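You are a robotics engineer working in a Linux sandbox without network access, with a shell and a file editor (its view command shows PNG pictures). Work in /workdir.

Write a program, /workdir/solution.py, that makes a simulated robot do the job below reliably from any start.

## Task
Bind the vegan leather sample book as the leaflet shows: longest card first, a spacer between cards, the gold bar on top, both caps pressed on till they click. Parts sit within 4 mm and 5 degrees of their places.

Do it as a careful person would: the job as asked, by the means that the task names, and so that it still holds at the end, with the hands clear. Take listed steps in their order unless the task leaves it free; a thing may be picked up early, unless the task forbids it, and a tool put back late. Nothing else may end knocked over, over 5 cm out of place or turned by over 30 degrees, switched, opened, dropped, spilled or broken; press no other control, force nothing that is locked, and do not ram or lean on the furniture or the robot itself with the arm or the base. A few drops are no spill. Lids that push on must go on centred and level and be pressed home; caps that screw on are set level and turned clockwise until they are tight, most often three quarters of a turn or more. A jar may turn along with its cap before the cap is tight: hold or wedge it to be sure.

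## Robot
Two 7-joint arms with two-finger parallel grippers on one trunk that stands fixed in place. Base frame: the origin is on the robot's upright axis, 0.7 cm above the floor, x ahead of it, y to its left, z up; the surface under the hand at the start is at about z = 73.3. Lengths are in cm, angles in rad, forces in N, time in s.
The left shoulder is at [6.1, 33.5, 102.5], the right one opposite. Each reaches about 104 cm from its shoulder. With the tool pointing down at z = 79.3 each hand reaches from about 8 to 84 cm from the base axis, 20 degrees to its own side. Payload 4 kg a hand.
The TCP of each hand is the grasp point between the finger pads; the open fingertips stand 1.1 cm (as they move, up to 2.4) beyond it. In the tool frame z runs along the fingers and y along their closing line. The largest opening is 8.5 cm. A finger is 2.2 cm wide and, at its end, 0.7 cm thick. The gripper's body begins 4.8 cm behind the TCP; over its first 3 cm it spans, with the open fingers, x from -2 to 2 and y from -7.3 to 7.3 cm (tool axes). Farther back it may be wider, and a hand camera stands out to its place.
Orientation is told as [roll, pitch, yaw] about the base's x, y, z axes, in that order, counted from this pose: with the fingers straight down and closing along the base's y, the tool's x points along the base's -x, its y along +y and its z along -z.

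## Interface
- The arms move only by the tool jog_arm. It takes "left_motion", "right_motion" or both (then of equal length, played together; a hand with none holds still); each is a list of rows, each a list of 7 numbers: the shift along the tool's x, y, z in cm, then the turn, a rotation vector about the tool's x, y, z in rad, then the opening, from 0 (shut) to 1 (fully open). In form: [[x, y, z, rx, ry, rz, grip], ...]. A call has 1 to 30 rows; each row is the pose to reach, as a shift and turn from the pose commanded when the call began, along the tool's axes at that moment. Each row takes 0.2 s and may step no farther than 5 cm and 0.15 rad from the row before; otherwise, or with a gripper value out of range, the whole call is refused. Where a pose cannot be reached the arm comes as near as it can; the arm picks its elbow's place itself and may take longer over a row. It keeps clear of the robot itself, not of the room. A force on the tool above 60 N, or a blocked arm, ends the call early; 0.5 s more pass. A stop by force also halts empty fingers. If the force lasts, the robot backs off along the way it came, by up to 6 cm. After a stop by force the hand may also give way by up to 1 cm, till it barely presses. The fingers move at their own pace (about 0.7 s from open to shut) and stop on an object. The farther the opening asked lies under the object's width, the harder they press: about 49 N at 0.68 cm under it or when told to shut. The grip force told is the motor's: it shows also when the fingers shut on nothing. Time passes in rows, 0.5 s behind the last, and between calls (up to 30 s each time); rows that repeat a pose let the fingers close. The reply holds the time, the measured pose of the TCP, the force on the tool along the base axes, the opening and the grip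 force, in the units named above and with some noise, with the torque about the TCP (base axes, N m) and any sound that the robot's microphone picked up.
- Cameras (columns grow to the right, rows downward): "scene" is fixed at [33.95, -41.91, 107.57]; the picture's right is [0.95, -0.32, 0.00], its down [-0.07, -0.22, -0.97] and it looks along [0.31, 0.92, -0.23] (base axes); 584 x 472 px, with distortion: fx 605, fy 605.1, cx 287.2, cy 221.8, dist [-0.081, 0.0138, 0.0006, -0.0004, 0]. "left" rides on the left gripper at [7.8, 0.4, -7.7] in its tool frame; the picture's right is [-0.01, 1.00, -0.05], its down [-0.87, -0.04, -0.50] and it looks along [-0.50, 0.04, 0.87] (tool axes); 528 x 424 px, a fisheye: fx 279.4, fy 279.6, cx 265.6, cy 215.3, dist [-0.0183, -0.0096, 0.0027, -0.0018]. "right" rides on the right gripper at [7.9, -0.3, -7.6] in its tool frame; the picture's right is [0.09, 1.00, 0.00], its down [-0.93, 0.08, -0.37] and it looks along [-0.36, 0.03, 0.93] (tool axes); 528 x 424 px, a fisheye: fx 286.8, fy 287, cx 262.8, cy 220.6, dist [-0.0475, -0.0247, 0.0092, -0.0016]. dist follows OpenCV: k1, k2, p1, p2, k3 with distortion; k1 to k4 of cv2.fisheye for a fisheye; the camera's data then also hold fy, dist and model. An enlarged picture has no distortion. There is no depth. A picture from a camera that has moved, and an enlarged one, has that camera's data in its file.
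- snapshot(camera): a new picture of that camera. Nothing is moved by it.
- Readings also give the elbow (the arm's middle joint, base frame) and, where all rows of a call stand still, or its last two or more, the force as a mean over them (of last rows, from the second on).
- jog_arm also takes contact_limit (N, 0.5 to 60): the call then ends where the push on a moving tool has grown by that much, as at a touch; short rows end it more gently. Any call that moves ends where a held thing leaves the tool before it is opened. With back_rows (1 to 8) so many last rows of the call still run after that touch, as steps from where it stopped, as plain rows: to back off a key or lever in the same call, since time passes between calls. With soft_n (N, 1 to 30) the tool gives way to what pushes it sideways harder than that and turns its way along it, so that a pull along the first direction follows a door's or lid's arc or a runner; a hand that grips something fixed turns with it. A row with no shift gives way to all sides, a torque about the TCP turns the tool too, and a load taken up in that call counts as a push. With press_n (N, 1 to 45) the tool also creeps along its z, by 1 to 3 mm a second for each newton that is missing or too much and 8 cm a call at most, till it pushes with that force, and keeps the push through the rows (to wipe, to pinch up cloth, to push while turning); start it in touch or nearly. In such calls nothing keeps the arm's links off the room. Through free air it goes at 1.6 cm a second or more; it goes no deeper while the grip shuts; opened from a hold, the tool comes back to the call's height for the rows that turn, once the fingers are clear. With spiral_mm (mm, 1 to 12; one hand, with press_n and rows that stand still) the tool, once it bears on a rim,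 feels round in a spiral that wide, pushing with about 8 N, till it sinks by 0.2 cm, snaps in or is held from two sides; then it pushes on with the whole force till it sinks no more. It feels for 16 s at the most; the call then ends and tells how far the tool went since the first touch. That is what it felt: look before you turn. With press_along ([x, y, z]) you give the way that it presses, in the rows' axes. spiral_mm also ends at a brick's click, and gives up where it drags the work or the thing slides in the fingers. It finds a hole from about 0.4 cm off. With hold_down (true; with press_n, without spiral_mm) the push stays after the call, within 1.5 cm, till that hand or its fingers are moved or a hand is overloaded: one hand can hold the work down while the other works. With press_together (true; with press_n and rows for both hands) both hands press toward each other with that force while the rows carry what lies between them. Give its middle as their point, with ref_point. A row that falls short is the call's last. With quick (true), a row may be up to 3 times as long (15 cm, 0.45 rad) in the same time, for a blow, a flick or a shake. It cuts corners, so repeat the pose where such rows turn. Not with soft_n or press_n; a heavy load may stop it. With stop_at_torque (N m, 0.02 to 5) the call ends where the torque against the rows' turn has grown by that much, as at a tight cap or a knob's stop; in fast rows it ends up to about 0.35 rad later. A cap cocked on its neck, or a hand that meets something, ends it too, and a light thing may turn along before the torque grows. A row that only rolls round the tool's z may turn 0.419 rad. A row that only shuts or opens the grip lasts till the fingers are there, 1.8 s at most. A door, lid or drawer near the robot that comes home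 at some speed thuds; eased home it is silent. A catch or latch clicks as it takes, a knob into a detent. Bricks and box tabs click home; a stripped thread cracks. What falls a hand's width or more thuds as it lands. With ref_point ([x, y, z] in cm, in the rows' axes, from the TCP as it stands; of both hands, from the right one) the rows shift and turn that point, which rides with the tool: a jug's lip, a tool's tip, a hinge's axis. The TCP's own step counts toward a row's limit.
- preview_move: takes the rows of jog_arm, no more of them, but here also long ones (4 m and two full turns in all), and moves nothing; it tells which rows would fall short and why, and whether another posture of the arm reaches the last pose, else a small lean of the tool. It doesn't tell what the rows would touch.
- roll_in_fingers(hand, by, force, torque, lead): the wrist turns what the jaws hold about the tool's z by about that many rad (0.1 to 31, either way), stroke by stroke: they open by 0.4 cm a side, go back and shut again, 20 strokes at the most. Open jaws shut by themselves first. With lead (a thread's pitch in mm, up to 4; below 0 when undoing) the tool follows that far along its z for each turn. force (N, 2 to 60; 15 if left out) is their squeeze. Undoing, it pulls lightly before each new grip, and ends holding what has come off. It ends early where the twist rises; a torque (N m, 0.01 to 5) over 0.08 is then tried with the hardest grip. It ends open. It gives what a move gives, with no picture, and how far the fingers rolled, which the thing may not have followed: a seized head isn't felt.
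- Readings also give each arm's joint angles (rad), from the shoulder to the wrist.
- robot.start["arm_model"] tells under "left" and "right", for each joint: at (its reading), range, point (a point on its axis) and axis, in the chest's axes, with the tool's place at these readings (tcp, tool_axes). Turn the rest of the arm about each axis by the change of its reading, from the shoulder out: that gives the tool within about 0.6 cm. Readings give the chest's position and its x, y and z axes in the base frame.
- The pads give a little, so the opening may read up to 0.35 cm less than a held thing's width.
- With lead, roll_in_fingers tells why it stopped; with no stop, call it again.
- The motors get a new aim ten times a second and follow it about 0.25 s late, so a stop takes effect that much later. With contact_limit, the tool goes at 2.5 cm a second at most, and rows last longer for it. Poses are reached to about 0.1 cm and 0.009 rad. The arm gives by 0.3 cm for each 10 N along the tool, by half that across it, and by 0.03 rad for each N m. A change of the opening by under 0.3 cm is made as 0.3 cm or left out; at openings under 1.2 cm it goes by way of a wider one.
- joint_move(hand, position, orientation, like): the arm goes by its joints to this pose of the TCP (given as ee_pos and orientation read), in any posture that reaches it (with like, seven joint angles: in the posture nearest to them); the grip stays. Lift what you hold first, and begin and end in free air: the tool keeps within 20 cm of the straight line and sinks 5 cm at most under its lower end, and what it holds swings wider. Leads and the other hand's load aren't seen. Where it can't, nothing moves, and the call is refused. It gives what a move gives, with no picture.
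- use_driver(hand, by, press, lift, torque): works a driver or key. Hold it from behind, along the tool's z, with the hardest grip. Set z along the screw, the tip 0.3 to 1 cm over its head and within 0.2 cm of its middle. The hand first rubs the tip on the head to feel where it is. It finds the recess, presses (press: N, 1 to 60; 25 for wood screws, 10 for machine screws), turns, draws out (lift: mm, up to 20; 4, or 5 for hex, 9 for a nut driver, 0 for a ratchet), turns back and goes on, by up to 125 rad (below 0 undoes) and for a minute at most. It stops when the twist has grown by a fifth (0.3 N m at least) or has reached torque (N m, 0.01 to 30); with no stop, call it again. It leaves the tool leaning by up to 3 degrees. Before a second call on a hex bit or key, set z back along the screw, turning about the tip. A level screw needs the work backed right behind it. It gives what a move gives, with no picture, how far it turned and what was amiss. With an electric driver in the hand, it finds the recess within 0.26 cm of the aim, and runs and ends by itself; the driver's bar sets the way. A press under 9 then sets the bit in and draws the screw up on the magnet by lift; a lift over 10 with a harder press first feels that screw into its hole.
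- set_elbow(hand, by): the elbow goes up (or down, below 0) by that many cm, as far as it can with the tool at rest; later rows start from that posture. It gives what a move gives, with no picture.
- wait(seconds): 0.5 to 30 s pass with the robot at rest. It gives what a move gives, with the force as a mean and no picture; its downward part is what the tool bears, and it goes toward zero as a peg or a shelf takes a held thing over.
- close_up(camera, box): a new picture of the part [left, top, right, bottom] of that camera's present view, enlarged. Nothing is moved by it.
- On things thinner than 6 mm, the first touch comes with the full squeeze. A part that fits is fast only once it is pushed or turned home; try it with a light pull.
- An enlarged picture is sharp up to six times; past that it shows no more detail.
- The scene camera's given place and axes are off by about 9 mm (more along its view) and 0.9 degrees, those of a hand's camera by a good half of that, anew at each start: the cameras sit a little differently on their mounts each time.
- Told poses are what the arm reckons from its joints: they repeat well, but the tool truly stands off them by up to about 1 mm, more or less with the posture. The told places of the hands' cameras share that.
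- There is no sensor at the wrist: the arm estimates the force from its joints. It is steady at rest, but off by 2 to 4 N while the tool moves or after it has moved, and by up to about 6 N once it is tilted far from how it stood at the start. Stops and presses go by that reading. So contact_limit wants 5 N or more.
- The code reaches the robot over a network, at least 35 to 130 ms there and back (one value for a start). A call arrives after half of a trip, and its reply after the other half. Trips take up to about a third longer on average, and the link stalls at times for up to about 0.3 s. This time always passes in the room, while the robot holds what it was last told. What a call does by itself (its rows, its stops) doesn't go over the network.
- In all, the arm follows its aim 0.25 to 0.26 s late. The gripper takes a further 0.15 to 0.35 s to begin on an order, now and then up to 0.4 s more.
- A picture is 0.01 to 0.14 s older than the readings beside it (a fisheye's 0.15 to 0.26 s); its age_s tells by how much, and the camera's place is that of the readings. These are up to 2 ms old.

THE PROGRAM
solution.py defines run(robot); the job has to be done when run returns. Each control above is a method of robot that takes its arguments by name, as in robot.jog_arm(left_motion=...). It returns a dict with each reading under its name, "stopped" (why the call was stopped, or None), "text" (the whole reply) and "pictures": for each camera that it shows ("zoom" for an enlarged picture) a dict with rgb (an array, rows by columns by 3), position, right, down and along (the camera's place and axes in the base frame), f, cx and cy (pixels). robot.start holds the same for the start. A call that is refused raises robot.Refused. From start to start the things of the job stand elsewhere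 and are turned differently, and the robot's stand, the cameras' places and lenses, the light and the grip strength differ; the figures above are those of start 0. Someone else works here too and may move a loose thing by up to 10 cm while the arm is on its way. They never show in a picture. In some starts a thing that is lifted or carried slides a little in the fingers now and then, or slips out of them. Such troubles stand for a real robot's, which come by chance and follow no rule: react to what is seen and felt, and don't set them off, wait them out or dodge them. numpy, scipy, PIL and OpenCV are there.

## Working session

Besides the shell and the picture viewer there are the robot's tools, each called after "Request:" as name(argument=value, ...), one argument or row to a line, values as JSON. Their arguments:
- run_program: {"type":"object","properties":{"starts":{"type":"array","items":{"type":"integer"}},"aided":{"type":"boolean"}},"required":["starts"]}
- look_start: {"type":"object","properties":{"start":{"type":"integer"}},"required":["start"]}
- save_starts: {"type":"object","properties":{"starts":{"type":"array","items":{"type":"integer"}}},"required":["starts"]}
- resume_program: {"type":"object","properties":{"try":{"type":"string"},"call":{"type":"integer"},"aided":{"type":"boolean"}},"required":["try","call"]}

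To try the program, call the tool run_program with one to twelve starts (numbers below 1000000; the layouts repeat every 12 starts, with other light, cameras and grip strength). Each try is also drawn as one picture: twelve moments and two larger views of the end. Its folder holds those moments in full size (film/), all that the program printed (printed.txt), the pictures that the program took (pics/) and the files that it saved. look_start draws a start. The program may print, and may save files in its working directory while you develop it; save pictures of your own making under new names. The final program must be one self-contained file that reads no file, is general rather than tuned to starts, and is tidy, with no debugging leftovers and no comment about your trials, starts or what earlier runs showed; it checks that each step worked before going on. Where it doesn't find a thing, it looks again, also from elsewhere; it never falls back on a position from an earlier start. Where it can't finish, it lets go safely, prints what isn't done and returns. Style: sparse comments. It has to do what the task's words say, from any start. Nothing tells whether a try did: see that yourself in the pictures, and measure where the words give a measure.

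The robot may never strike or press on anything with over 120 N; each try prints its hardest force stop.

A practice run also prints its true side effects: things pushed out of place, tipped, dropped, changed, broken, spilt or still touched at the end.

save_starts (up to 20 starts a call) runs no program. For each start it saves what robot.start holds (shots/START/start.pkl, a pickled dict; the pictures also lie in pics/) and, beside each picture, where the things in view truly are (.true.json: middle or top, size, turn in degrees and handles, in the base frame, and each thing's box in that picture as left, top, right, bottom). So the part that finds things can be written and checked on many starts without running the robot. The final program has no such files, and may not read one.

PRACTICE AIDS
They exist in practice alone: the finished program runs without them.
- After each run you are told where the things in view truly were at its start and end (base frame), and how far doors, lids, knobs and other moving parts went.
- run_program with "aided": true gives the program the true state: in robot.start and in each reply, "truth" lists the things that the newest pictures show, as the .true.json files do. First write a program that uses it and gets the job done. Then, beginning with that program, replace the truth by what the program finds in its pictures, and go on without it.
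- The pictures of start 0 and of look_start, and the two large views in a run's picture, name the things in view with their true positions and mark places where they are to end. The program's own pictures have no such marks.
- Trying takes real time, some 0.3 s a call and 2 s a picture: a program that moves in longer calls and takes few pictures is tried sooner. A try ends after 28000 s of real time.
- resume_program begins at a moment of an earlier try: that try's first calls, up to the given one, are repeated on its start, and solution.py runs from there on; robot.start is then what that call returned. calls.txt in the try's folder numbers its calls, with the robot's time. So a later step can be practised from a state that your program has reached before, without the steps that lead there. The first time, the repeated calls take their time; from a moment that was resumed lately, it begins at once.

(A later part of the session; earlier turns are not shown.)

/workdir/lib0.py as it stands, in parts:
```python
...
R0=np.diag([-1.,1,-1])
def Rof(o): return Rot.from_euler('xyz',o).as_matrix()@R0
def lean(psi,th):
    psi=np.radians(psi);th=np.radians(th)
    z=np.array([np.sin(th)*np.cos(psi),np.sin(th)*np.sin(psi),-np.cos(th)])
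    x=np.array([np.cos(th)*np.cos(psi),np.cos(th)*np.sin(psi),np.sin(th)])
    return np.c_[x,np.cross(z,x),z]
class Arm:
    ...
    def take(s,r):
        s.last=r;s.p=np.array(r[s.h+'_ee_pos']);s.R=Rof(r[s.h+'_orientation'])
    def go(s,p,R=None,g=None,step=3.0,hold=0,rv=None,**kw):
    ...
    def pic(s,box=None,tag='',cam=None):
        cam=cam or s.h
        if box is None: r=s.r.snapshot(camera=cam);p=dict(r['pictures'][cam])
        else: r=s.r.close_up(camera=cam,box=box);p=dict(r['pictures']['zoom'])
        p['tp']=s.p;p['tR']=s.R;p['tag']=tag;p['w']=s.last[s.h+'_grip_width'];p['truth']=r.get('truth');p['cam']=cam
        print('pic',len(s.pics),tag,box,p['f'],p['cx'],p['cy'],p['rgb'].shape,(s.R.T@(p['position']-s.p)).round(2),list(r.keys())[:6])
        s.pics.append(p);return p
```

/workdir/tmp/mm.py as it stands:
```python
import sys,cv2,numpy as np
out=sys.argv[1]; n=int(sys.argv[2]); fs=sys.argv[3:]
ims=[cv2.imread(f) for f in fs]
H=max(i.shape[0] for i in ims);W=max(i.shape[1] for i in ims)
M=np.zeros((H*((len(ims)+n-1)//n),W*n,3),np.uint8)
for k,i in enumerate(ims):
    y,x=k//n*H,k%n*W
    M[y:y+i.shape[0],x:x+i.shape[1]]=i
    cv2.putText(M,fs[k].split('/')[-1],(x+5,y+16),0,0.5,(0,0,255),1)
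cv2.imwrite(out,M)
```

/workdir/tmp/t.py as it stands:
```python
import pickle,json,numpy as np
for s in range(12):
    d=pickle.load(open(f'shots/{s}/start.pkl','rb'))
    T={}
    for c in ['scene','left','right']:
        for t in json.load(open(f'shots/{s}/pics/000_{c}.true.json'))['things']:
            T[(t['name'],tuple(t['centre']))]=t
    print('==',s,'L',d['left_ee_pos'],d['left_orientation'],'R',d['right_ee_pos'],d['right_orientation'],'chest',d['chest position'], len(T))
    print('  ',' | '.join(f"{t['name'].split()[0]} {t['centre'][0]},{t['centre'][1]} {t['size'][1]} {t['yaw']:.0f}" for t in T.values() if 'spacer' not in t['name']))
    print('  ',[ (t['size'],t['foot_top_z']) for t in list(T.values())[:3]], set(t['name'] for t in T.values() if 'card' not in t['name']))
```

```bash
cd /workdir; cut -c1-190 runs/003_start0/printed.txt | head -48; sed -i 's/for s in range(12)/for s in [0,12,24,1,13,4,16,7,19,31,100003,8,20]/' tmp/t.py; python3 tmp/t.py | grep -v "^   \["; P=runs/003_start0/pics; python3 tmp/mm.py tmp/a.png 3 $(ls $P/*.png | tail -n +4 | head -9)
```

```text
go [ 50.  42. 102.] err [ 0.02  0.01 -0.05] [ 6.000e-03 -3.000e-03  3.138e+00] None [0.023, 0.365, 0.325, 1.506, -0.117, 1.293, -1.251] [-1.8, 0.2, 0.5] 8.52
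go [ 55.  40. 100.] err [0.02 0.02 0.04] [0.005 0.003 0.004] None [-0.152, 0.48, -0.016, 1.375, 0.012, 1.29, 0.131] [-1.4, 1.0, -0.3] 8.52
go [ 68.  40. 100.] err [ 0.05 -0.01 -0.03] [-0.002  0.002  0.003] None [-0.194, 0.463, -0.063, 1.548, -0.075, 0.614, 0.19] [-1.2, 0.1, 0.9] 8.52
go [ 68.  40. 100.] err [-0.03 -0.02  0.06] [-0.002 -0.005 -0.005] None [-0.202, 0.457, -0.072, 1.557, -0.08, 0.607, 0.204] [-0.3, -0.5, -0.2] 8.52
go [ 68.  40. 100.] err [-0.04  0.01 -0.01] [-0.     0.002  0.006] None [-0.192, 0.461, -0.061, 1.55, -0.073, 0.616, 0.188] [0.3, -0.4, -0.2] 8.52
go [ 68.  40. 100.] err [0.01 0.   0.04] [ 0.     0.002 -0.008] None [-0.201, 0.463, -0.07, 1.546, -0.077, 0.618, 0.202] [-0.3, -1.6, -1.0] 8.52
pic 0  None 279.4 265.6 215.3 (424, 528, 3) [ 7.81  0.43 -7.5 ] ['stopped', 'text', 'taken', 'pictures']
pic 1  [0, 0, 528, 424] 123.1 263.8 263.8 (528, 528, 3) [ 7.81  0.43 -7.5 ] ['stopped', 'text', '0.44 times; it has an f, cx and cy of its own', 'pictures']
pic 2  [100, 50, 428, 378] 330.6 267.4 266.7 (528, 528, 3) [ 7.81  0.43 -7.5 ] ['stopped', 'text', '1.18 times; it has an f, cx and cy of its own', 'pictures']
go [80. 38. 92.] err [-0.01  0.03  0.04] [-0.003 -0.004  0.   ] None [-0.328, 0.831, -0.333, 1.798, -0.024, -0.586, 0.279] [-1.8, -1.4, 2.3] 8.52
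pic 3 leaflet [120, 0, 420, 300] 321.6 253.1 398.3 (528, 528, 3) [ 7.79  0.45 -7.49] ['stopped', 'text', '1.15 times; it has an f, cx and cy of its own', 'pictures']
pic 4 leaflet [160, 40, 280, 160] 904.4 450.4 709.2 (528, 528, 3) [ 7.78  0.45 -7.48] ['stopped', 'text', '3.24 times; it has an f, cx and cy of its own', 'pictures']
pic 5 leaflet [260, 40, 380, 160] 889.4 43.5 706.2 (528, 528, 3) [ 7.78  0.45 -7.48] ['stopped', 'text', '3.18 times; it has an f, cx and cy of its own', 'pictures']
go [85. 36. 86.] err [ 0.   -0.04 -0.08] [ 0.006 -0.001  0.005] None [0.035, 0.983, 0.15, 1.023, -0.154, 0.621, 0.044] [-1.0, 0.3, 1.5] 8.52
go [85. 36. 86.] err [0.04 0.06 0.07] [-0.002  0.    -0.003] None [0.023, 0.983, 0.136, 1.016, -0.159, 0.628, 0.059] [-1.4, -0.2, 1.2] 8.52
go [85. 36. 86.] err [ 0.   -0.02  0.02] [-0.002  0.    -0.004] None [0.023, 0.981, 0.134, 1.021, -0.159, 0.625, 0.061] [-1.0, -0.4, 1.8] 8.52
pic 6  None 279.4 265.6 215.3 (424, 528, 3) [ 7.79  0.43 -7.51] ['stopped', 'text', 'taken', 'pictures']
pic 7 posts [190, 150, 340, 300] 926.5 266.1 228.2 (528, 528, 3) [ 7.79  0.42 -7.51] ['stopped', 'text', '3.32 times; it has an f, cx and cy of its own', 'pictures']
go [85.03 36.   86.  ] err [-0.04 -0.01  0.02] [-0.002  0.     0.004] None [0.028, 0.981, 0.143, 1.021, -0.159, 0.625, 0.049] [-1.1, -0.4, 1.2] 8.52
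go [85.06 36.   86.  ] err [ 0.04 -0.03 -0.09] [-0.002  0.     0.004] None [0.028, 0.984, 0.143, 1.016, -0.159, 0.627, 0.049] [-1.1, -0.5, 1.6] 8.52
go [85.1 36.  86. ] err [-0.02  0.05  0.03] [-0.002  0.    -0.004] None [0.023, 0.983, 0.136, 1.014, -0.159, 0.628, 0.059] [-0.8, -0.7, 1.2] 8.52
go [85.2 36.  86. ] err [0.01 0.01 0.06] [ 0.006 -0.003  0.004] None [0.035, 0.984, 0.15, 1.014, -0.154, 0.625, 0.044] [-0.7, 0.0, 0.9] 8.52
go [85.1 36.  86. ] err [0.07 0.01 0.03] [-0.003  0.    -0.004] None [0.023, 0.984, 0.134, 1.012, -0.159, 0.63, 0.059] [-0.8, 0.2, 0.7] 8.52
go [85. 36. 86.] err [-0.11  0.01 -0.12] [-0.002  0.001 -0.005] None [0.023, 0.981, 0.134, 1.026, -0.159, 0.62, 0.061] [-0.1, -0.1, 1.0] 8.52
go [85.   36.05 86.  ] err [ 0.   -0.04  0.06] [-0.002  0.     0.004] None [0.028, 0.981, 0.141, 1.019, -0.159, 0.627, 0.049] [-1.1, -0.2, 0.4] 8.52
go [85.  36.1 86. ] err [ 0.02 -0.02  0.01] [ 0.006 -0.001  0.004] None [0.033, 0.981, 0.148, 1.023, -0.154, 0.621, 0.045] [-0.9, -1.1, 1.1] 8.52
go [85. 36. 86.] err [-0.02  0.03  0.07] [-0.002 -0.001 -0.005] None [0.023, 0.981, 0.134, 1.019, -0.157, 0.627, 0.059] [0.0, -0.3, 0.7] 8.52
go [85.  36.  86.1] err [-0.01  0.01 -0.03] [-0.002 -0.001  0.004] None [0.028, 0.981, 0.141, 1.019, -0.159, 0.627, 0.049] [-0.4, 0.3, 0.5] 8.52
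go [85. 36. 86.] err [ 0.11 -0.02 -0.04] [-0.002  0.001  0.005] None [0.028, 0.984, 0.141, 1.014, -0.159, 0.628, 0.047] [-0.2, 0.5, 1.1] 8.52
go [80. 36. 86.] err [-0.06  0.06 -0.02] [ 0.006 -0.001 -0.004] None [0.03, 0.864, 0.124, 1.281, -0.152, 0.476, 0.077] [1.3, 0.0, 1.7] 8.52
pic 8 posts [190, 80, 340, 230] 874.0 266.2 478.1 (528, 528, 3) [ 7.75  0.44 -7.51] ['stopped', 'text', '3.13 times; it has an f, cx and cy of its own', 'pictures']
go [58. 38. 86.] err [-0.03 -0.01  0.08] [-0.003  0.001 -0.   ] None [-0.244, 0.504, -0.14, 2.077, -0.126, 0.045, 0.265] [0.9, -1.9, 1.0] 8.52
pic 9 cal [130, 80, 400, 350] 451.7 265.3 264.5 (528, 528, 3) [ 7.76  0.44 -7.48] ['stopped', 'text', '1.62 times; it has an f, cx and cy of its own', 'pictures']
go [61. 38. 86.] err [ 0.05 -0.04 -0.01] [-0.001  0.003 -0.006] None [0.621, 0.812, 0.735, 1.621, -0.005, 0.717, -1.314] [-0.1, 0.1, 0.9] 8.52
pic 10 cal [130, 80, 400, 350] 451.7 265.3 264.5 (528, 528, 3) [ 7.81  0.43 -7.47] ['stopped', 'text', '1.62 times; it has an f, cx and cy of its own', 'pictures']
go [61. 38. 86.] err [-0.08  0.05 -0.01] [-0.    -0.004  0.007] None [-0.944, 1.133, -1.213, 1.478, 0.616, 0.969, 1.037] [-0.2, -0.7, -1.4] 8.52
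pic 11 cal [130, 80, 400, 350] 451.7 265.3 264.5 (528, 528, 3) [ 7.83  0.42 -7.49] ['stopped', 'text', '1.62 times; it has an f, cx and cy of its own', 'pictures']
go [55. 38. 86.] err [0.07 0.01 0.02] [ 0.003  0.003 -0.001] None [-0.504, 0.677, -0.627, 1.693, 0.513, 0.848, -0.33] [1.2, -2.1, 0.7] 8.52
pic 12 cal [130, 80, 400, 350] 451.7 265.3 264.5 (528, 528, 3) [ 7.79  0.45 -7.47] ['stopped', 'text', '1.62 times; it has an f, cx and cy of its own', 'pictures']
go [62. 38. 86.] err [ 0.   -0.01  0.02] [ 0.002 -0.001 -0.001] None [0.073, 0.648, 0.311, 2.267, 0.405, -0.686, -0.351] [-2.0, -1.7, 2.2] 8.52
pic 13 cal [130, 80, 400, 350] 451.7 265.3 264.5 (528, 528, 3) [ 7.79  0.44 -7.49] ['stopped', 'text', '1.62 times; it has an f, cx and cy of its own', 'pictures']
go [58. 34. 86.] err [-0.06  0.04 -0.01] [-0.005  0.001  0.001] None [-0.038, 0.806, 0.298, 1.347, 2.615, -1.276, -0.728] [1.1, 0.4, -1.1] 8.52
pic 14 cal [130, 80, 400, 350] 451.7 265.3 264.5 (528, 528, 3) [ 7.79  0.45 -7.53] ['stopped', 'text', '1.62 times; it has an f, cx and cy of its own', 'pictures']
go [58. 38. 86.] err [-0.05 -0.03  0.06] [ 0.002  0.002 -0.001] None [0.185, 0.52, 0.44, 2.091, 1.703, -0.286, -1.641] [-0.1, -0.6, 0.9] 8.52
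pic 15 cal [130, 80, 400, 350] 451.7 265.3 264.5 (528, 528, 3) [ 7.83  0.45 -7.49] ['stopped', 'text', '1.62 times; it has an f, cx and cy of its own', 'pictures']
go [58. 38. 86.] err [ 0.03 -0.06  0.  ] [ 0.109 -0.075 -1.213] None [0.806, 0.815, 1.159, 1.972, 2.075, -0.55, -2.939] [0.4, -1.0, 1.7] 8.52
pic 16 cal [130, 80, 400, 350] 451.7 265.3 264.5 (528, 528, 3) [ 7.81  0.46 -7.49] ['stopped', 'text', '1.62 times; it has an f, cx and cy of its own', 'pictures']
go [40. 38. 86.] err [2.14 0.08 0.09] [-0.008  0.01   0.088] None [-0.693, 0.351, -0.625, 2.531, 2.44, 0.257, -2.351] [0.1, -1.1, 1.9] 8.52
== 0 L [40.74, 47.62, 108.47] [0.0, 0.0, 0.0] R [37.24, 5.08, 101.17] [0.0, 0.0, 0.0] chest [-0.02, 0.0, 102.49] 16
   sample 80.7,35.2 16.3 -86 | cork 74.2,61.5 15.0 -111 | vinyl 71.4,20.1 13.7 -107 | pineapple 69.3,11.1 12.4 -107 | grape 72.7,52.2 11.1 -111 | cactus 57.1,24.5 9.8 -107 | mushroom 61.4,66.4 8.6 -111 | algae 55.6,15.3 7.3 -107 | apple 59.2,57.4 6.0 -111
== 12 L [52.86, 53.54, 99.58] [0.0, 0.0, 0.002] R [37.66, 0.84, 98.61] [0.002, -0.001, 0.0] chest [-0.0, 0.0, 102.47] 16
   sample 80.7,35.2 16.3 -86 | cork 74.2,61.5 15.0 -111 | vinyl 71.4,20.1 13.7 -107 | pineapple 69.3,11.1 12.4 -107 | grape 72.7,52.2 11.1 -111 | cactus 57.1,24.5 9.8 -107 | mushroom 61.4,66.4 8.6 -111 | algae 55.6,15.3 7.3 -107 | apple 59.2,57.4 6.0 -111
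== 24 L [52.31, 54.1, 99.94] [0.0, -0.002, 0.0] R [37.17, 5.77, 106.92] [0.0, 0.0, 0.0] chest [0.0, 0.0, 102.5] 16
   sample 80.7,35.2 16.3 -86 | cork 74.2,61.5 15.0 -111 | vinyl 71.4,20.1 13.7 -107 | pineapple 69.3,11.1 12.4 -107 | grape 72.7,52.2 11.1 -111 | cactus 57.1,24.5 9.8 -107 | mushroom 61.4,66.4 8.6 -111 | algae 55.6,15.3 7.3 -107 | apple 59.2,57.4 6.0 -111
== 1 L [48.69, 59.6, 104.18] [0.002, 0.002, -0.002] R [37.55, 2.68, 107.8] [0.0, -0.003, 0.0] chest [-0.01, 0.01, 102.48] 16
   sample 76.3,41.0 15.4 -83 | cork 71.2,65.7 14.1 -89 | vinyl 69.9,22.0 12.9 -103 | pineapple 68.4,13.1 11.7 -103 | grape 73.3,56.7 10.5 -89 | cactus 55.6,25.3 9.3 -103 | mushroom 57.8,65.4 8.1 -89 | algae 54.8,16.3 6.9 -103 | apple 59.2,56.4 5.7 -89
== 13 L [16.36, 65.59, 108.34] [0.0, 0.0, 0.0] R [37.34, 4.57, 102.24] [0.0, 0.0, 0.0] chest [0.01, -0.0, 102.49] 16
   sample 76.3,41.0 15.4 -83 | cork 71.2,65.7 14.1 -89 | vinyl 69.9,22.0 12.9 -103 | pineapple 68.4,13.1 11.7 -103 | grape 73.3,56.7 10.5 -89 | cactus 55.6,25.3 9.3 -103 | mushroom 57.8,65.4 8.1 -89 | algae 54.8,16.3 6.9 -103 | apple 59.2,56.4 5.7 -89
== 4 L [45.36, 50.05, 103.02] [0.0, 0.0, 0.0] R [37.37, 4.2, 104.35] [0.003, 0.002, -0.002] chest [0.02, 0.01, 102.48] 16
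   sample 81.1,36.5 17.6 -105 | cork 83.8,63.4 16.1 -101 | vinyl 76.6,23.3 14.7 -93 | pineapple 76.9,14.8 13.3 -93 | grape 84.1,54.6 12.0 -101 | cactus 60.9,24.2 10.6 -93 | mushroom 69.6,66.2 9.2 -101 | algae 61.7,15.5 7.8 -93 | apple 69.2,57.5 6.5 -101
== 16 L [41.28, 61.1, 102.89] [0.0, 0.002, -0.002] R [37.6, 0.23, 107.96] [0.0, 0.0, -0.002] chest [-0.01, 0.01, 102.48] 16
   sample 81.1,36.5 17.6 -105 | cork 83.8,63.4 16.1 -101 | vinyl 76.6,23.3 14.7 -93 | pineapple 76.9,14.8 13.3 -93 | grape 84.1,54.6 12.0 -101 | cactus 60.9,24.2 10.6 -93 | mushroom 69.6,66.2 9.2 -101 | algae 61.7,15.5 7.8 -93 | apple 69.2,57.5 6.5 -101
== 7 L [42.95, 48.93, 109.53] [-0.002, 0.0, 0.0] R [37.55, 2.26, 102.8] [0.0, 0.0, 0.0] chest [0.0, 0.0, 102.49] 16
   sample 76.4,45.9 16.1 -165 | cork 68.5,75.3 14.7 -81 | vinyl 65.5,31.1 13.5 -85 | pineapple 66.9,22.0 12.2 -85 | grape 71.9,66.6 10.9 -81 | cactus 49.2,29.7 9.7 -85 | mushroom 53.7,73.0 8.4 -81 | algae 51.3,20.7 7.2 -85 | apple 56.4,64.2 5.9 -81
== 19 L [42.5, 50.84, 109.51] [0.0, 0.0, 0.002] R [36.9, 7.43, 101.23] [0.0, 0.0, 0.0] chest [0.01, 0.01, 102.48] 16
   sample 76.4,45.9 16.1 -165 | cork 68.5,75.3 14.7 -81 | vinyl 65.5,31.1 13.5 -85 | pineapple 66.9,22.0 12.2 -85 | grape 71.9,66.6 10.9 -81 | cactus 49.2,29.7 9.7 -85 | mushroom 53.7,73.0 8.4 -81 | algae 51.3,20.7 7.2 -85 | apple 56.4,64.2 5.9 -81
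== 31 L [48.61, 57.37, 99.15] [-0.001, 0.0, -0.003] R [37.26, 5.09, 103.94] [0.0, 0.0, 0.0] chest [0.01, -0.0, 102.47] 16
   sample 76.4,45.9 16.1 -165 | cork 68.5,75.3 14.7 -81 | vinyl 65.5,31.1 13.5 -85 | pineapple 66.9,22.0 12.2 -85 | grape 71.9,66.6 10.9 -81 | cactus 49.2,29.7 9.7 -85 | mushroom 53.7,73.0 8.4 -81 | algae 51.3,20.7 7.2 -85 | apple 56.4,64.2 5.9 -81
== 100003 L [42.3, 60.47, 106.48] [0.0, 0.0, 0.0] R [36.97, 7.01, 96.53] [0.0, 0.0, 0.0] chest [-0.01, 0.01, 102.49] 16
   sample 76.4,45.9 16.1 -165 | cork 68.5,75.3 14.7 -81 | vinyl 65.5,31.1 13.5 -85 | pineapple 66.9,22.0 12.2 -85 | grape 71.9,66.6 10.9 -81 | cactus 49.2,29.7 9.7 -85 | mushroom 53.7,73.0 8.4 -81 | algae 51.3,20.7 7.2 -85 | apple 56.4,64.2 5.9 -81
== 8 L [44.15, 60.9, 106.69] [0.0, 0.0, 0.0] R [37.57, 1.71, 105.66] [0.0, 0.0, -0.002] chest [-0.0, -0.0, 102.48] 16
   sample 71.4,50.2 15.9 -175 | cork 67.0,73.2 14.6 -93 | vinyl 69.1,35.5 13.3 -80 | pineapple 71.3,27.1 12.1 -80 | grape 68.5,64.5 10.8 -93 | cactus 53.9,32.8 9.6 -80 | mushroom 52.8,73.9 8.3 -93 | algae 56.6,24.5 7.1 -80 | apple 53.7,65.2 5.8 -93
== 20 L [51.54, 54.14, 104.63] [0.0, 0.0, -0.002] R [37.41, 3.79, 104.03] [0.0, 0.0, 0.0] chest [0.0, -0.0, 102.49] 16
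   sample 71.4,50.2 15.9 -175 | cork 67.0,73.2 14.6 -93 | vinyl 69.1,35.5 13.3 -80 | pineapple 71.3,27.1 12.1 -80 | grape 68.5,64.5 10.8 -93 | cactus 53.9,32.8 9.6 -80 | mushroom 52.8,73.9 8.3 -93 | algae 56.6,24.5 7.1 -80 | apple 53.7,65.2 5.8 -93
```

View /workdir/tmp/a.png

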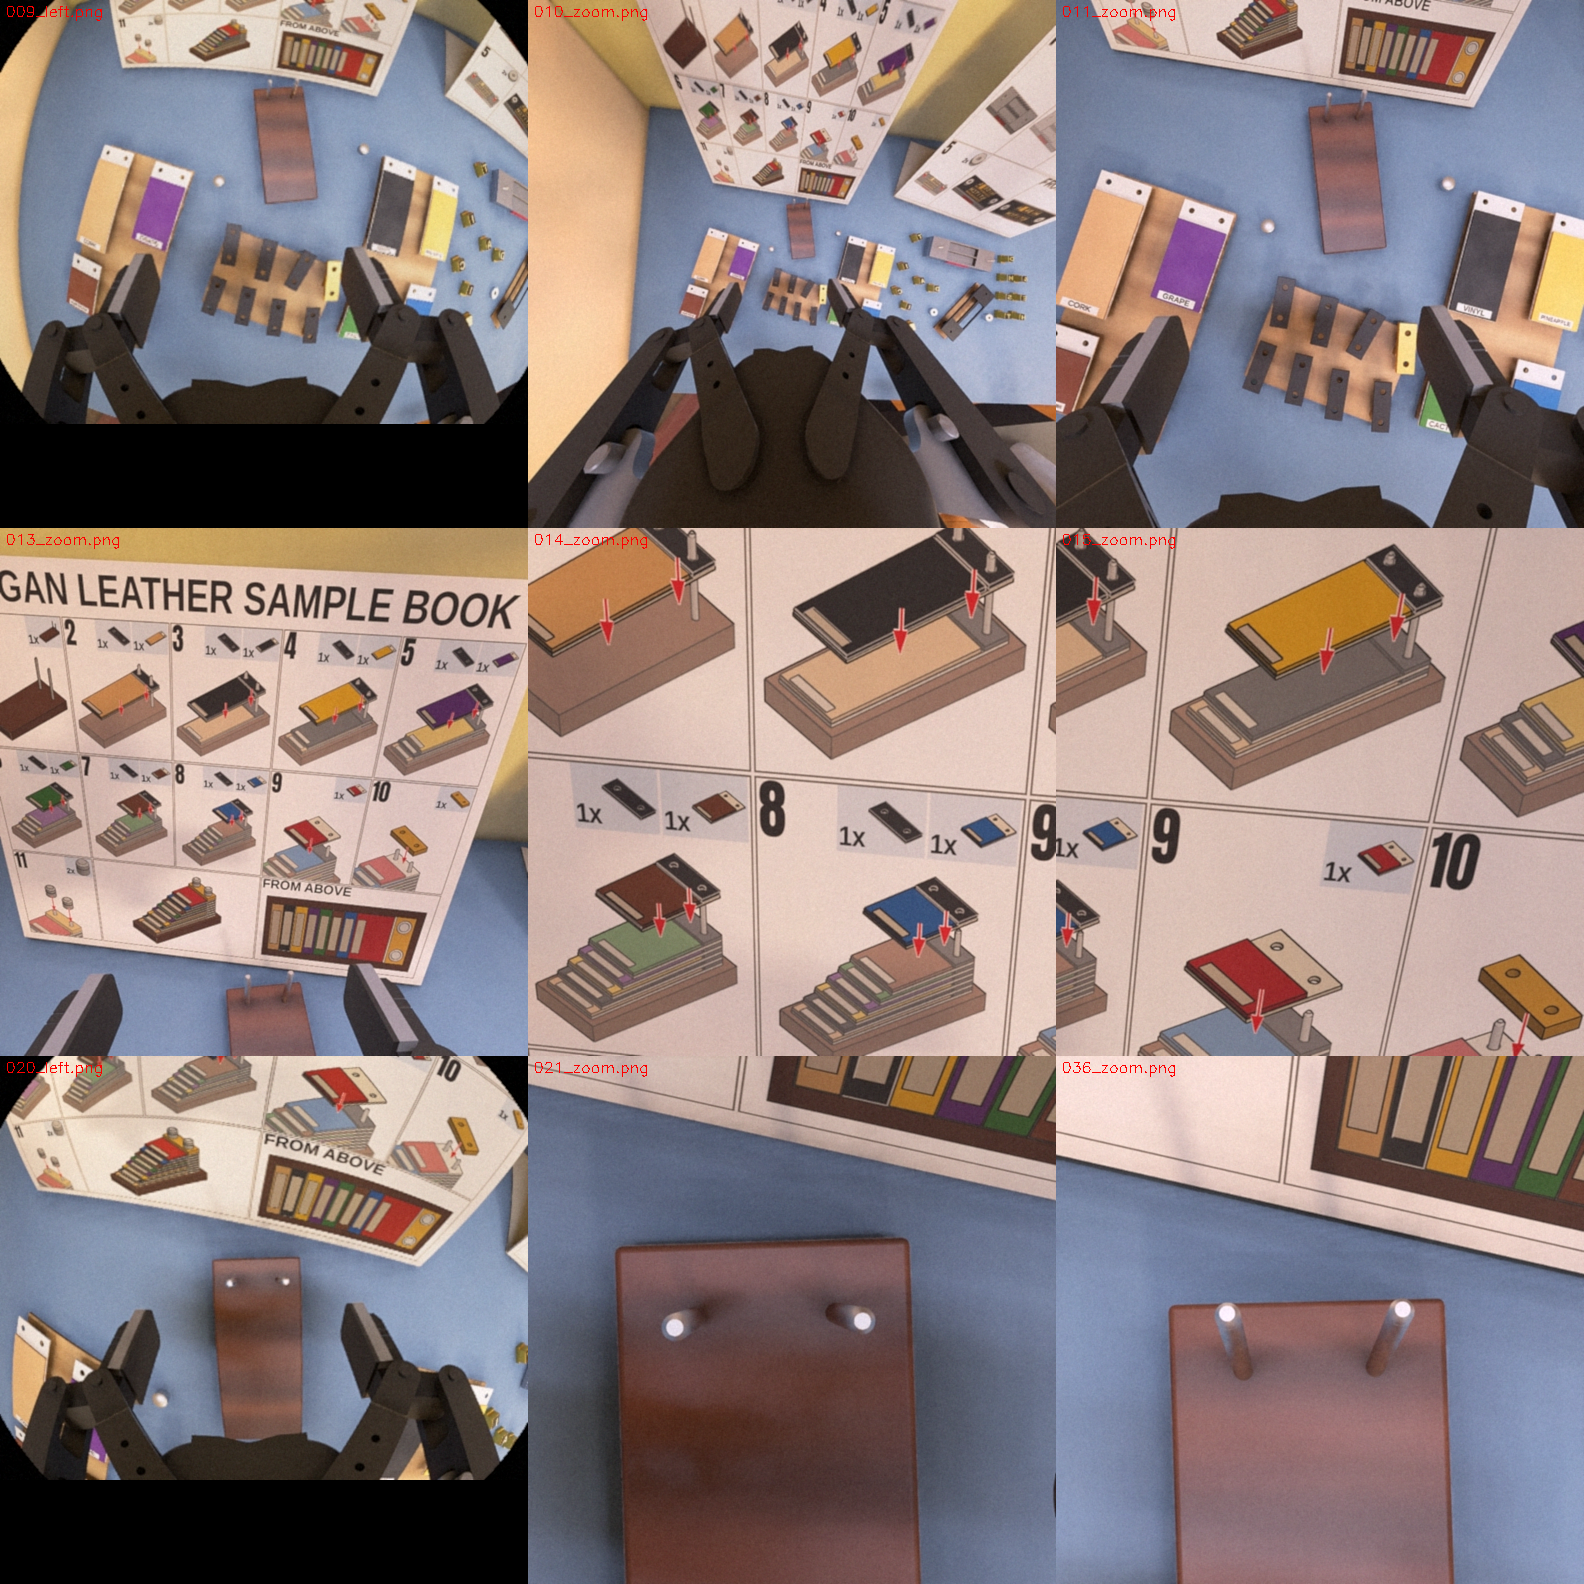

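```bash
cd /workdir; P=runs/003_start0/pics; python3 tmp/mm.py tmp/a.png 3 $(ls $P/*.png | tail -n 12 | sed -n '1p;2p;3p;10p;11p;12p')
```

```text
(no output)
```

View /workdir/tmp/a.png

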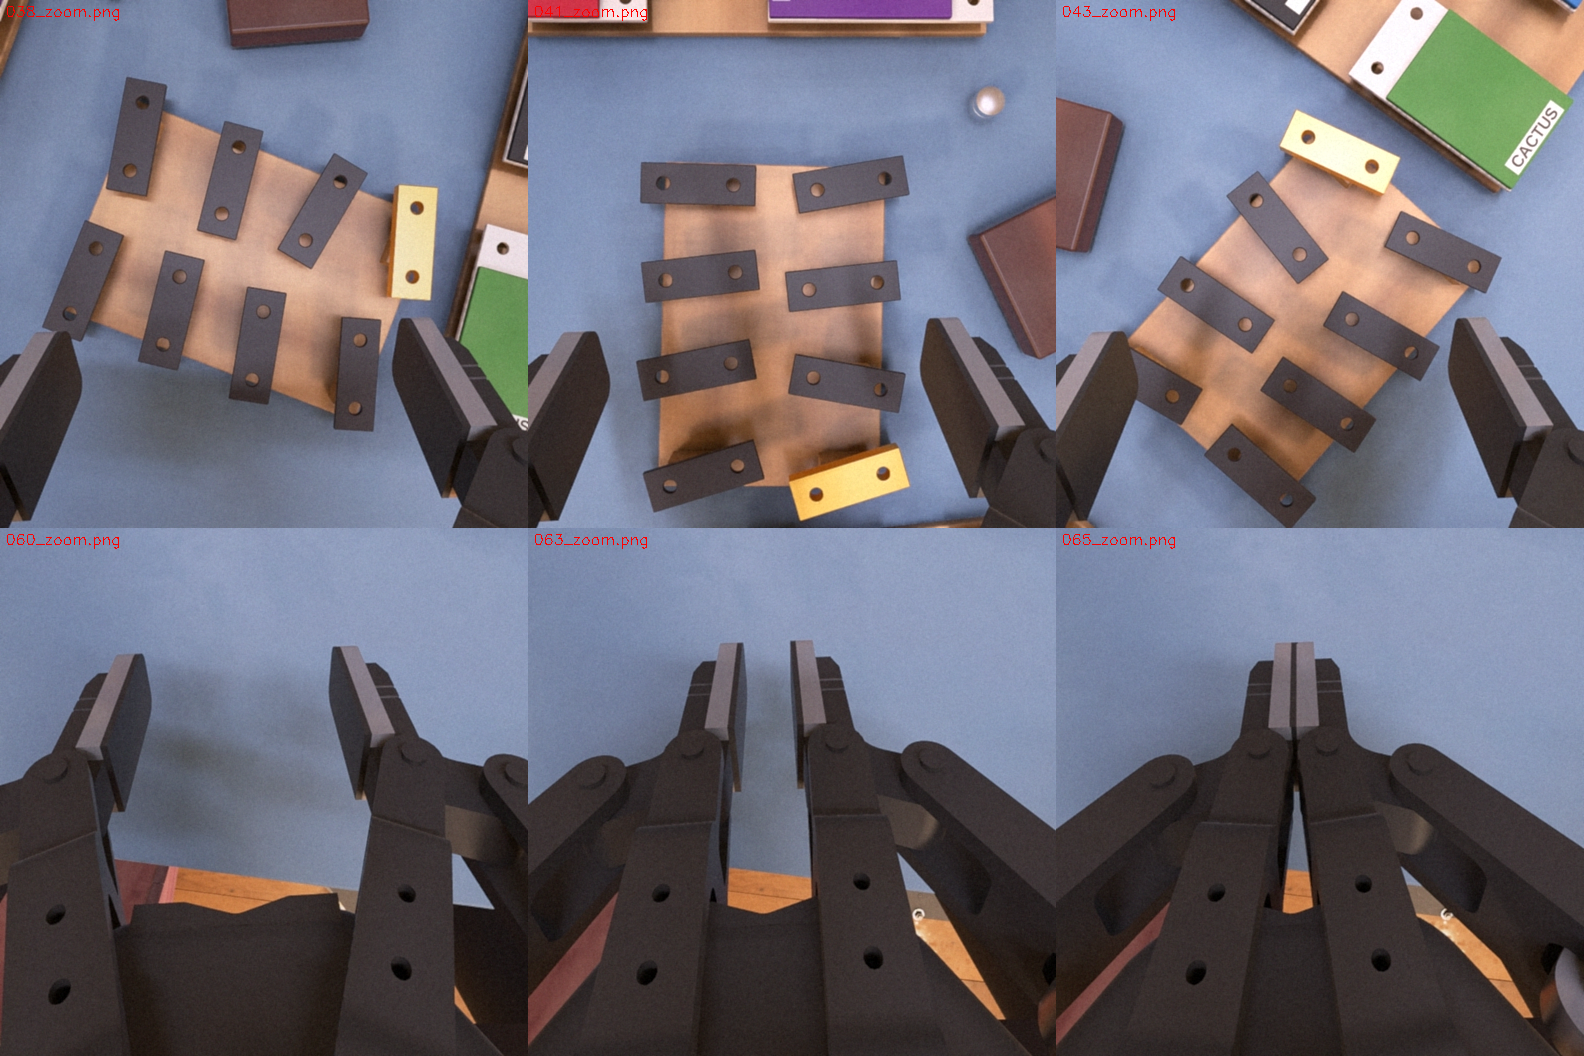

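```bash
cd /workdir; cat > tmp/cal.py <<'E'
import numpy as np, cv2, pickle, sys, time, itertools
from scipy.spatial.transform import Rotation as Rot
from scipy.optimize import least_squares
def axes(p): return np.c_[p['right'],p['down'],p['along']]
def feats(p):
    g=cv2.cvtColor(p['rgb'],cv2.COLOR_RGB2GRAY)
    k,d=cv2.SIFT_create(1500,contrastThreshold=0.02,enable_precise_upscale=True).detectAndCompute(g,None)
    uv=np.array([q.pt for q in k]); sz=np.array([q.size for q in k])
    r=np.c_[(uv[:,0]-p['cx'])/p['f'],(uv[:,1]-p['cy'])/p['f'],np.ones(len(uv))]
    return r,d,sz
def calib(ps,free_f=False):
    F=[feats(p) for p in ps]
    I,J,A,B=[],[],[],[]
    for i,j in itertools.combinations(range(len(ps)),2):
        for m,n in cv2.BFMatcher().knnMatch(F[i][1],F[j][1],k=2):
            if m.distance<0.8*n.distance and F[i][2][m.queryIdx]<14:
                I.append(i);J.append(j);A.append(F[i][0][m.queryIdx]);B.append(F[j][0][m.trainIdx])
    I,J,A,B=map(np.array,(I,J,A,B))
    Rs=np.array([axes(p) for p in ps]);Ps=np.array([p['position'] for p in ps])
    def tri(x,k):
        R=Rs@Rot.from_rotvec(x[:3]).as_matrix();P=Ps+Rs@x[3:6]
        sc=np.array([1+x[6],1+x[6],1])
        a=np.einsum('nij,nj->ni',R[I[k]],A[k]*sc);b=np.einsum('nij,nj->ni',R[J[k]],B[k]*sc)
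        a/=np.linalg.norm(a,axis=1)[:,None];b/=np.linalg.norm(b,axis=1)[:,None]
        n=np.cross(a,b);s=np.linalg.norm(n,axis=1);d=P[J[k]]-P[I[k]]
        ta=(np.cross(d,b)*n).sum(1)/s**2;tb=(np.cross(d,a)*n).sum(1)/s**2
        return (d*n).sum(1)/s,P[I[k]]+a*ta[:,None],s,np.hypot(ta,tb)
    x=np.zeros(7);al=np.ones(len(I),bool)
    for gate,fs in [(2.0,0.2),(0.5,0.05),(0.25,0.03)]:
        g,X,s,t=tri(x,al);k=(abs(g)<gate)&(X[:,2]>69)&(X[:,2]<95)&(s>0.1)
        w=25/t[k]
        r=least_squares(lambda x:np.r_[tri(x,k)[0]*w,x/np.array([.01,.01,.01,.5,.5,.5,0.01 if free_f else 1e-5])*0.01],x,loss='cauchy',f_scale=fs,x_scale=[.01,.01,.01,.5,.5,.5,.01]);x=r.x
    g,X,s,t=tri(x,k)
    C=np.linalg.inv(r.jac.T@r.jac)*0.03**2
    print(k.sum(),len(k),'x',x.round(4),'med',np.median(abs(g)).round(4),'sd',np.sqrt(np.diag(C)).round(4))
    return x,X,g,I[k],J[k]
if __name__=='__main__':
    P=pickle.load(open('runs/003_start0/ex.pkl','rb'))
    for ids in [[9,10,11,12,13,14,15,16],[2,3,8,9,10,11,12,13,14,15,16],[2,9,10,11,12,13]]:
      for ff in [False,True]:
        t=time.time();x,X,g,I,J=calib([P[i] for i in ids],ff)
        print(np.percentile(X[:,2],[10,30,50,70,90]).round(2),time.time()-t)
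    for i,j in sorted(set(zip(I,J))):
        k=(I==i)&(J==j);print(i,j,k.sum(),np.median(g[k]).round(3),np.std(g[k]).round(3),np.median(X[k,2]).round(2))
E
python3 tmp/cal.py
```

```text
601 3584 x [ 0.0179 -0.0015  0.0022  0.0737  0.6032 -0.8559 -0.    ] med 0.0498 sd [0.0004 0.0003 0.0011 0.0084 0.005  0.0172 0.    ]
[74.6  75.49 75.93 76.54 92.79] 0.7934722900390625
576 3584 x [ 0.0285 -0.0206  0.0173  0.5306  0.8416  0.9412  0.0844] med 0.0707 sd [0.0004 0.0003 0.0018 0.0049 0.004  0.0032 0.0015]
[74.56 75.58 76.23 77.72 93.13] 0.7074263095855713
823 6114 x [ 0.012   0.0136  0.0018 -0.2737  0.4363 -0.7809  0.    ] med 0.0581 sd [0.0004 0.0004 0.0007 0.0094 0.0058 0.0147 0.    ]
[74.24 75.18 75.71 76.04 91.39] 1.2366979122161865
770 6114 x [ 0.018   0.0092  0.0023 -0.1687  0.569  -0.1498  0.0319] med 0.0547 sd [0.0004 0.0004 0.0007 0.0069 0.0054 0.0167 0.0011]
[74.39 75.32 75.81 76.12 90.63] 1.2005078792572021
287 2016 x [ 5.900e-03 -7.000e-04 -8.700e-03  8.310e-02  2.323e-01 -8.076e-01
  0.000e+00] med 0.0395 sd [0.0005 0.0003 0.0011 0.0059 0.0073 0.0149 0.    ]
[73.8  74.54 75.02 75.6  92.45] 0.5797502994537354
244 2016 x [ 0.0537 -0.0321 -0.03    0.767   1.0731  1.4416  0.1377] med 0.0858 sd [0.0007 0.0007 0.0013 0.0032 0.006  0.0026 0.0016]
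[73.37 74.09 74.82 90.6  93.77] 0.5633628368377686
0 1 12 0.056 0.109 73.74
0 2 18 0.046 0.122 74.33
0 3 15 0.032 0.101 73.78
0 4 22 -0.002 0.087 74.12
0 5 6 0.077 0.1 73.83
1 2 31 0.021 0.099 74.57
1 3 26 0.06 0.125 93.23
1 4 11 0.015 0.102 93.22
1 5 2 0.172 0.074 91.65
2 3 18 0.086 0.105 73.78
2 4 24 -0.032 0.095 74.86
2 5 21 0.026 0.1 74.09
3 4 11 -0.13 0.094 92.19
3 5 7 0.017 0.139 93.5
4 5 20 -0.002 0.166 94.32
```

```bash
cd /workdir; python3 - <<'E'
import pickle,glob
for f in sorted(glob.glob('shots/*/start.pkl')):
    d=pickle.load(open(f,'rb'));p=d['pictures'];l=p['left']
    print(f.split('/')[1],p['scene']['position'],'L',(l['position']-d['left_ee_pos']).round(1),l['along'].round(2),l['right'].round(2),l['f'],l['model'])
E
cat >> lib0.py <<'E'
from scipy.optimize import least_squares
class Kin:
    def __init__(s,start,hand='left'):
        m=start['arm_model'][hand]
        s.at=np.array(m['at']);s.rng=np.array(m['range']);s.pt=np.array(m['point']);s.ax=np.array(m['axis']);s.tcp=np.array(m['tcp']);s.T=np.array(m['tool_axes']).T
        s.o=np.array(start['chest position'])
    def fk(s,q):
        Rs=Rot.from_rotvec(s.ax*(q-s.at)[:,None]).as_matrix()
        p=s.tcp;R=s.T
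        for k in range(6,-1,-1):
            p=s.pt[k]+Rs[k]@(p-s.pt[k]);R=Rs[k]@R
        return p+s.o,R
    def ik(s,p,R):
        az=np.arctan2(p[1]-s.pt[1][1],p[0]-s.pt[1][0]);psi=np.arctan2(R[0,1],-R[1,1])
        q0=np.array([-az,0.7,0,1.5,0,0.5,np.clip((az-psi+np.pi)%(2*np.pi)-np.pi,-2.8,2.8)])
        def f(q):
            a,B=s.fk(q)
            return np.r_[a-p,30*Rot.from_matrix(B@R.T).as_rotvec(),0.1*q[2],0.07*q[4]]
        r=least_squares(f,q0,bounds=(s.rng[:,0]+0.08,s.rng[:,1]-0.08),max_nfev=60)
        return r.x,np.linalg.norm(r.fun[:6])
def fisheye(p,X):
    c=(np.atleast_2d(X)-p['position'])@np.c_[p['right'],p['down'],p['along']]
    r=np.hypot(c[:,0],c[:,1])+1e-9;t=np.arctan2(r,c[:,2]);k=p['dist']
    td=t*(1+k[0]*t**2+k[1]*t**4+k[2]*t**6+k[3]*t**8)
    return np.c_[p['cx']+p['f']*td*c[:,0]/r,p['cy']+p['fy']*td*c[:,1]/r]
def fly(L,K,p,R):
    p=np.array(p,float);q,e=K.ik(p,R);t=L.last['clock']
    try: r=L.r.joint_move(hand='left',position=list(p),orientation=list(Rot.from_matrix(R@R0).as_euler('xyz')),like=list(q))
    except L.r.Refused as ex: print('REFUSED',p,q.round(2),e,ex);return
    L.take(r);print('fly',p.round(1),round(e,2),q.round(2),r['left_joint angles'],(L.p-p).round(2),round(r['clock']-t,1),r['stopped'])
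    L.take(L.r.wait(seconds=0.5))
def look(L,X,half,tag):
    st=L.r.start;c=dict(st['pictures']['left']);Rs=Rof(st['left_orientation']);M=L.R@Rs.T
    c['position']=L.p+M@(c['position']-st['left_ee_pos'])
    for k in ['right','down','along']: c[k]=M@c[k]
    a=np.linspace(0,6.28,16);uv=fisheye(c,np.array(X)+half*np.c_[np.cos(a),np.sin(a),0*a])
    lo=np.maximum(uv.min(0),0);hi=np.minimum(uv.max(0),[528,424])
    return L.pic([int(lo[0]),int(lo[1]),int(hi[0]),int(hi[1])],tag)
E
cat lib0.py > solution.py; cat >> solution.py <<'E'
def run(robot):
    L=Arm(robot);Rr=Arm(robot,'right');K=Kin(robot.start)
    T=robot.start['truth'];base=[t for t in T if 'base' in t['name']][0];zt=base['foot_top_z'][0]
    Rr.go([33,-20,106])
    fly(L,K,[55,45,110],lean(0,15))
    for y in [70,45,20]:
        fly(L,K,[58,y,108],lean(0,15))
        L.pic(None,'fish')
        look(L,[55,y,zt+2],14,'survey');look(L,[76,y,zt+2],14,'survey')
    c=np.mean([t['centre'] for t in T if 'spacer' in t['name']],0)
    for psi,th,h in [(0,5,12),(75,45,10),(-75,45,10),(-110,10,14),(0,30,6)]:
        R=lean(psi,th);fly(L,K,c+[0,0,h]-R[:,2]*[1,1,0]*5,R);look(L,c,9,'cal')
    psi=base['yaw']+90;s=base['size'][1]/16.3;u=np.array([np.cos(np.radians(psi)),np.sin(np.radians(psi)),0])
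    tip=np.array(base['centre'])+u*6.5*s;tip[2]=base['foot_top_z'][1]
    fly(L,K,tip-u*12+[0,0,12],lean(psi,30));look(L,tip-u*6-[0,0,6],13,'base')
    for b in [7,2]:
        fly(L,K,tip-u*b+[0,0,3],lean(psi,30));look(L,tip,3.2,'posts')
    L.go(L.p+[0,0,8])
    for nm in ['cork','vinyl','pineapple']:
        t=[t for t in T if nm in t['name']][0];psi=t['yaw']+90;c=np.array(t['centre'])
        u=np.array([np.cos(np.radians(psi)),np.sin(np.radians(psi)),0])
        fly(L,K,c-u*2+[0,0,11],lean(psi,30));look(L,c,9,nm)
    for p in L.pics: p['truth']=T
    pickle.dump(L.pics,open('ex.pkl','wb'))
E
```

```text
0 [ 33.95 -41.91 107.57] L [-7.8  0.4  7.5] [ 0.5   0.04 -0.87] [0.01 1.   0.05] 279.4 fisheye
1 [ -2.87 -15.54 124.62] L [-8.1  0.6  7.4] [ 0.4   0.02 -0.91] [0.08 1.   0.06] 272.2 fisheye
10 [ 30.34 -42.86 111.95] L [-8.4  0.6  7.7] [ 0.42  0.02 -0.91] [0.03 1.   0.04] 264.1 fisheye
100003 [ 12.31 -64.88 119.54] L [-8.1 -0.3  7.4] [ 0.42  0.01 -0.91] [-0.06  1.   -0.02] 286.0 fisheye
11 [ 19.71 -68.57 121.16] L [-8.5 -0.5  7.9] [ 0.35 -0.07 -0.93] [-0.02  1.   -0.08] 270.6 fisheye
12 [ -8.78 -13.2  104.09] L [-8.1  0.2  7.5] [ 0.37  0.02 -0.93] [0.05 1.   0.04] 262.8 fisheye
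13 [-19.1  -18.82 109.49] L [-8.5  0.7  7.8] [ 0.51  0.02 -0.86] [-0.09  1.   -0.03] 265.3 fisheye
16 [ -5.54 -16.55 119.97] L [-8.  -0.1  7.5] [ 0.36  0.01 -0.93] [-0.01  1.    0.01] 259.6 fisheye
19 [ 30.29 -35.9  109.97] L [-8.4  0.   7.9] [ 0.39 -0.03 -0.92] [ 0.01  1.   -0.02] 287.1 fisheye
2 [ 34.08 -33.17 122.32] L [-8.1  0.2  7.4] [ 0.47 -0.   -0.88] [-0.07  1.   -0.04] 286.3 fisheye
20 [ 30.82  20.3  180.08] L [-8.  -0.5  7.3] [ 0.48 -0.02 -0.87] [-0.01  1.   -0.03] 275.3 fisheye
24 [ 38.28  21.78 173.24] L [-7.9  0.2  7.8] [ 0.38 -0.02 -0.92] [0.06 1.   0.  ] 292.6 fisheye
3 [ 25.39 -36.7  120.83] L [-8.4 -0.5  8. ] [ 0.39  0.05 -0.92] [0.03 1.   0.06] 273.7 fisheye
31 [  3.92 -66.19 112.18] L [-8.3  0.7  7.5] [ 0.39  0.02 -0.92] [-0.09  1.   -0.02] 258.6 fisheye
4 [ 27.32 -42.43 108.  ] L [-7.6 -0.2  7.5] [ 0.36  0.05 -0.93] [0.05 1.   0.07] 274.2 fisheye
5 [ 20.15 -31.29 120.95] L [-7.5  0.6  7.5] [ 0.47  0.01 -0.88] [-0.09  1.   -0.03] 263.0 fisheye
6 [ 30.71  36.16 175.95] L [-8.6 -0.5  7.7] [ 0.41 -0.04 -0.91] [ 0.09  1.   -0.  ] 260.8 fisheye
7 [ 32.75 -41.48 110.86] L [-8.2 -0.5  7.9] [ 0.48 -0.06 -0.88] [ 0.04  1.   -0.05] 266.4 fisheye
8 [ 32.78  33.55 183.48] L [-8.1  0.1  7.6] [ 0.45 -0.05 -0.89] [ 0.08  1.   -0.02] 278.6 fisheye
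9 [ 44.08 -43.15 124.85] L [-8.3 -0.2  7.8] [ 0.44  0.01 -0.9 ] [-0.06  1.   -0.02] 270.5 fisheye
```

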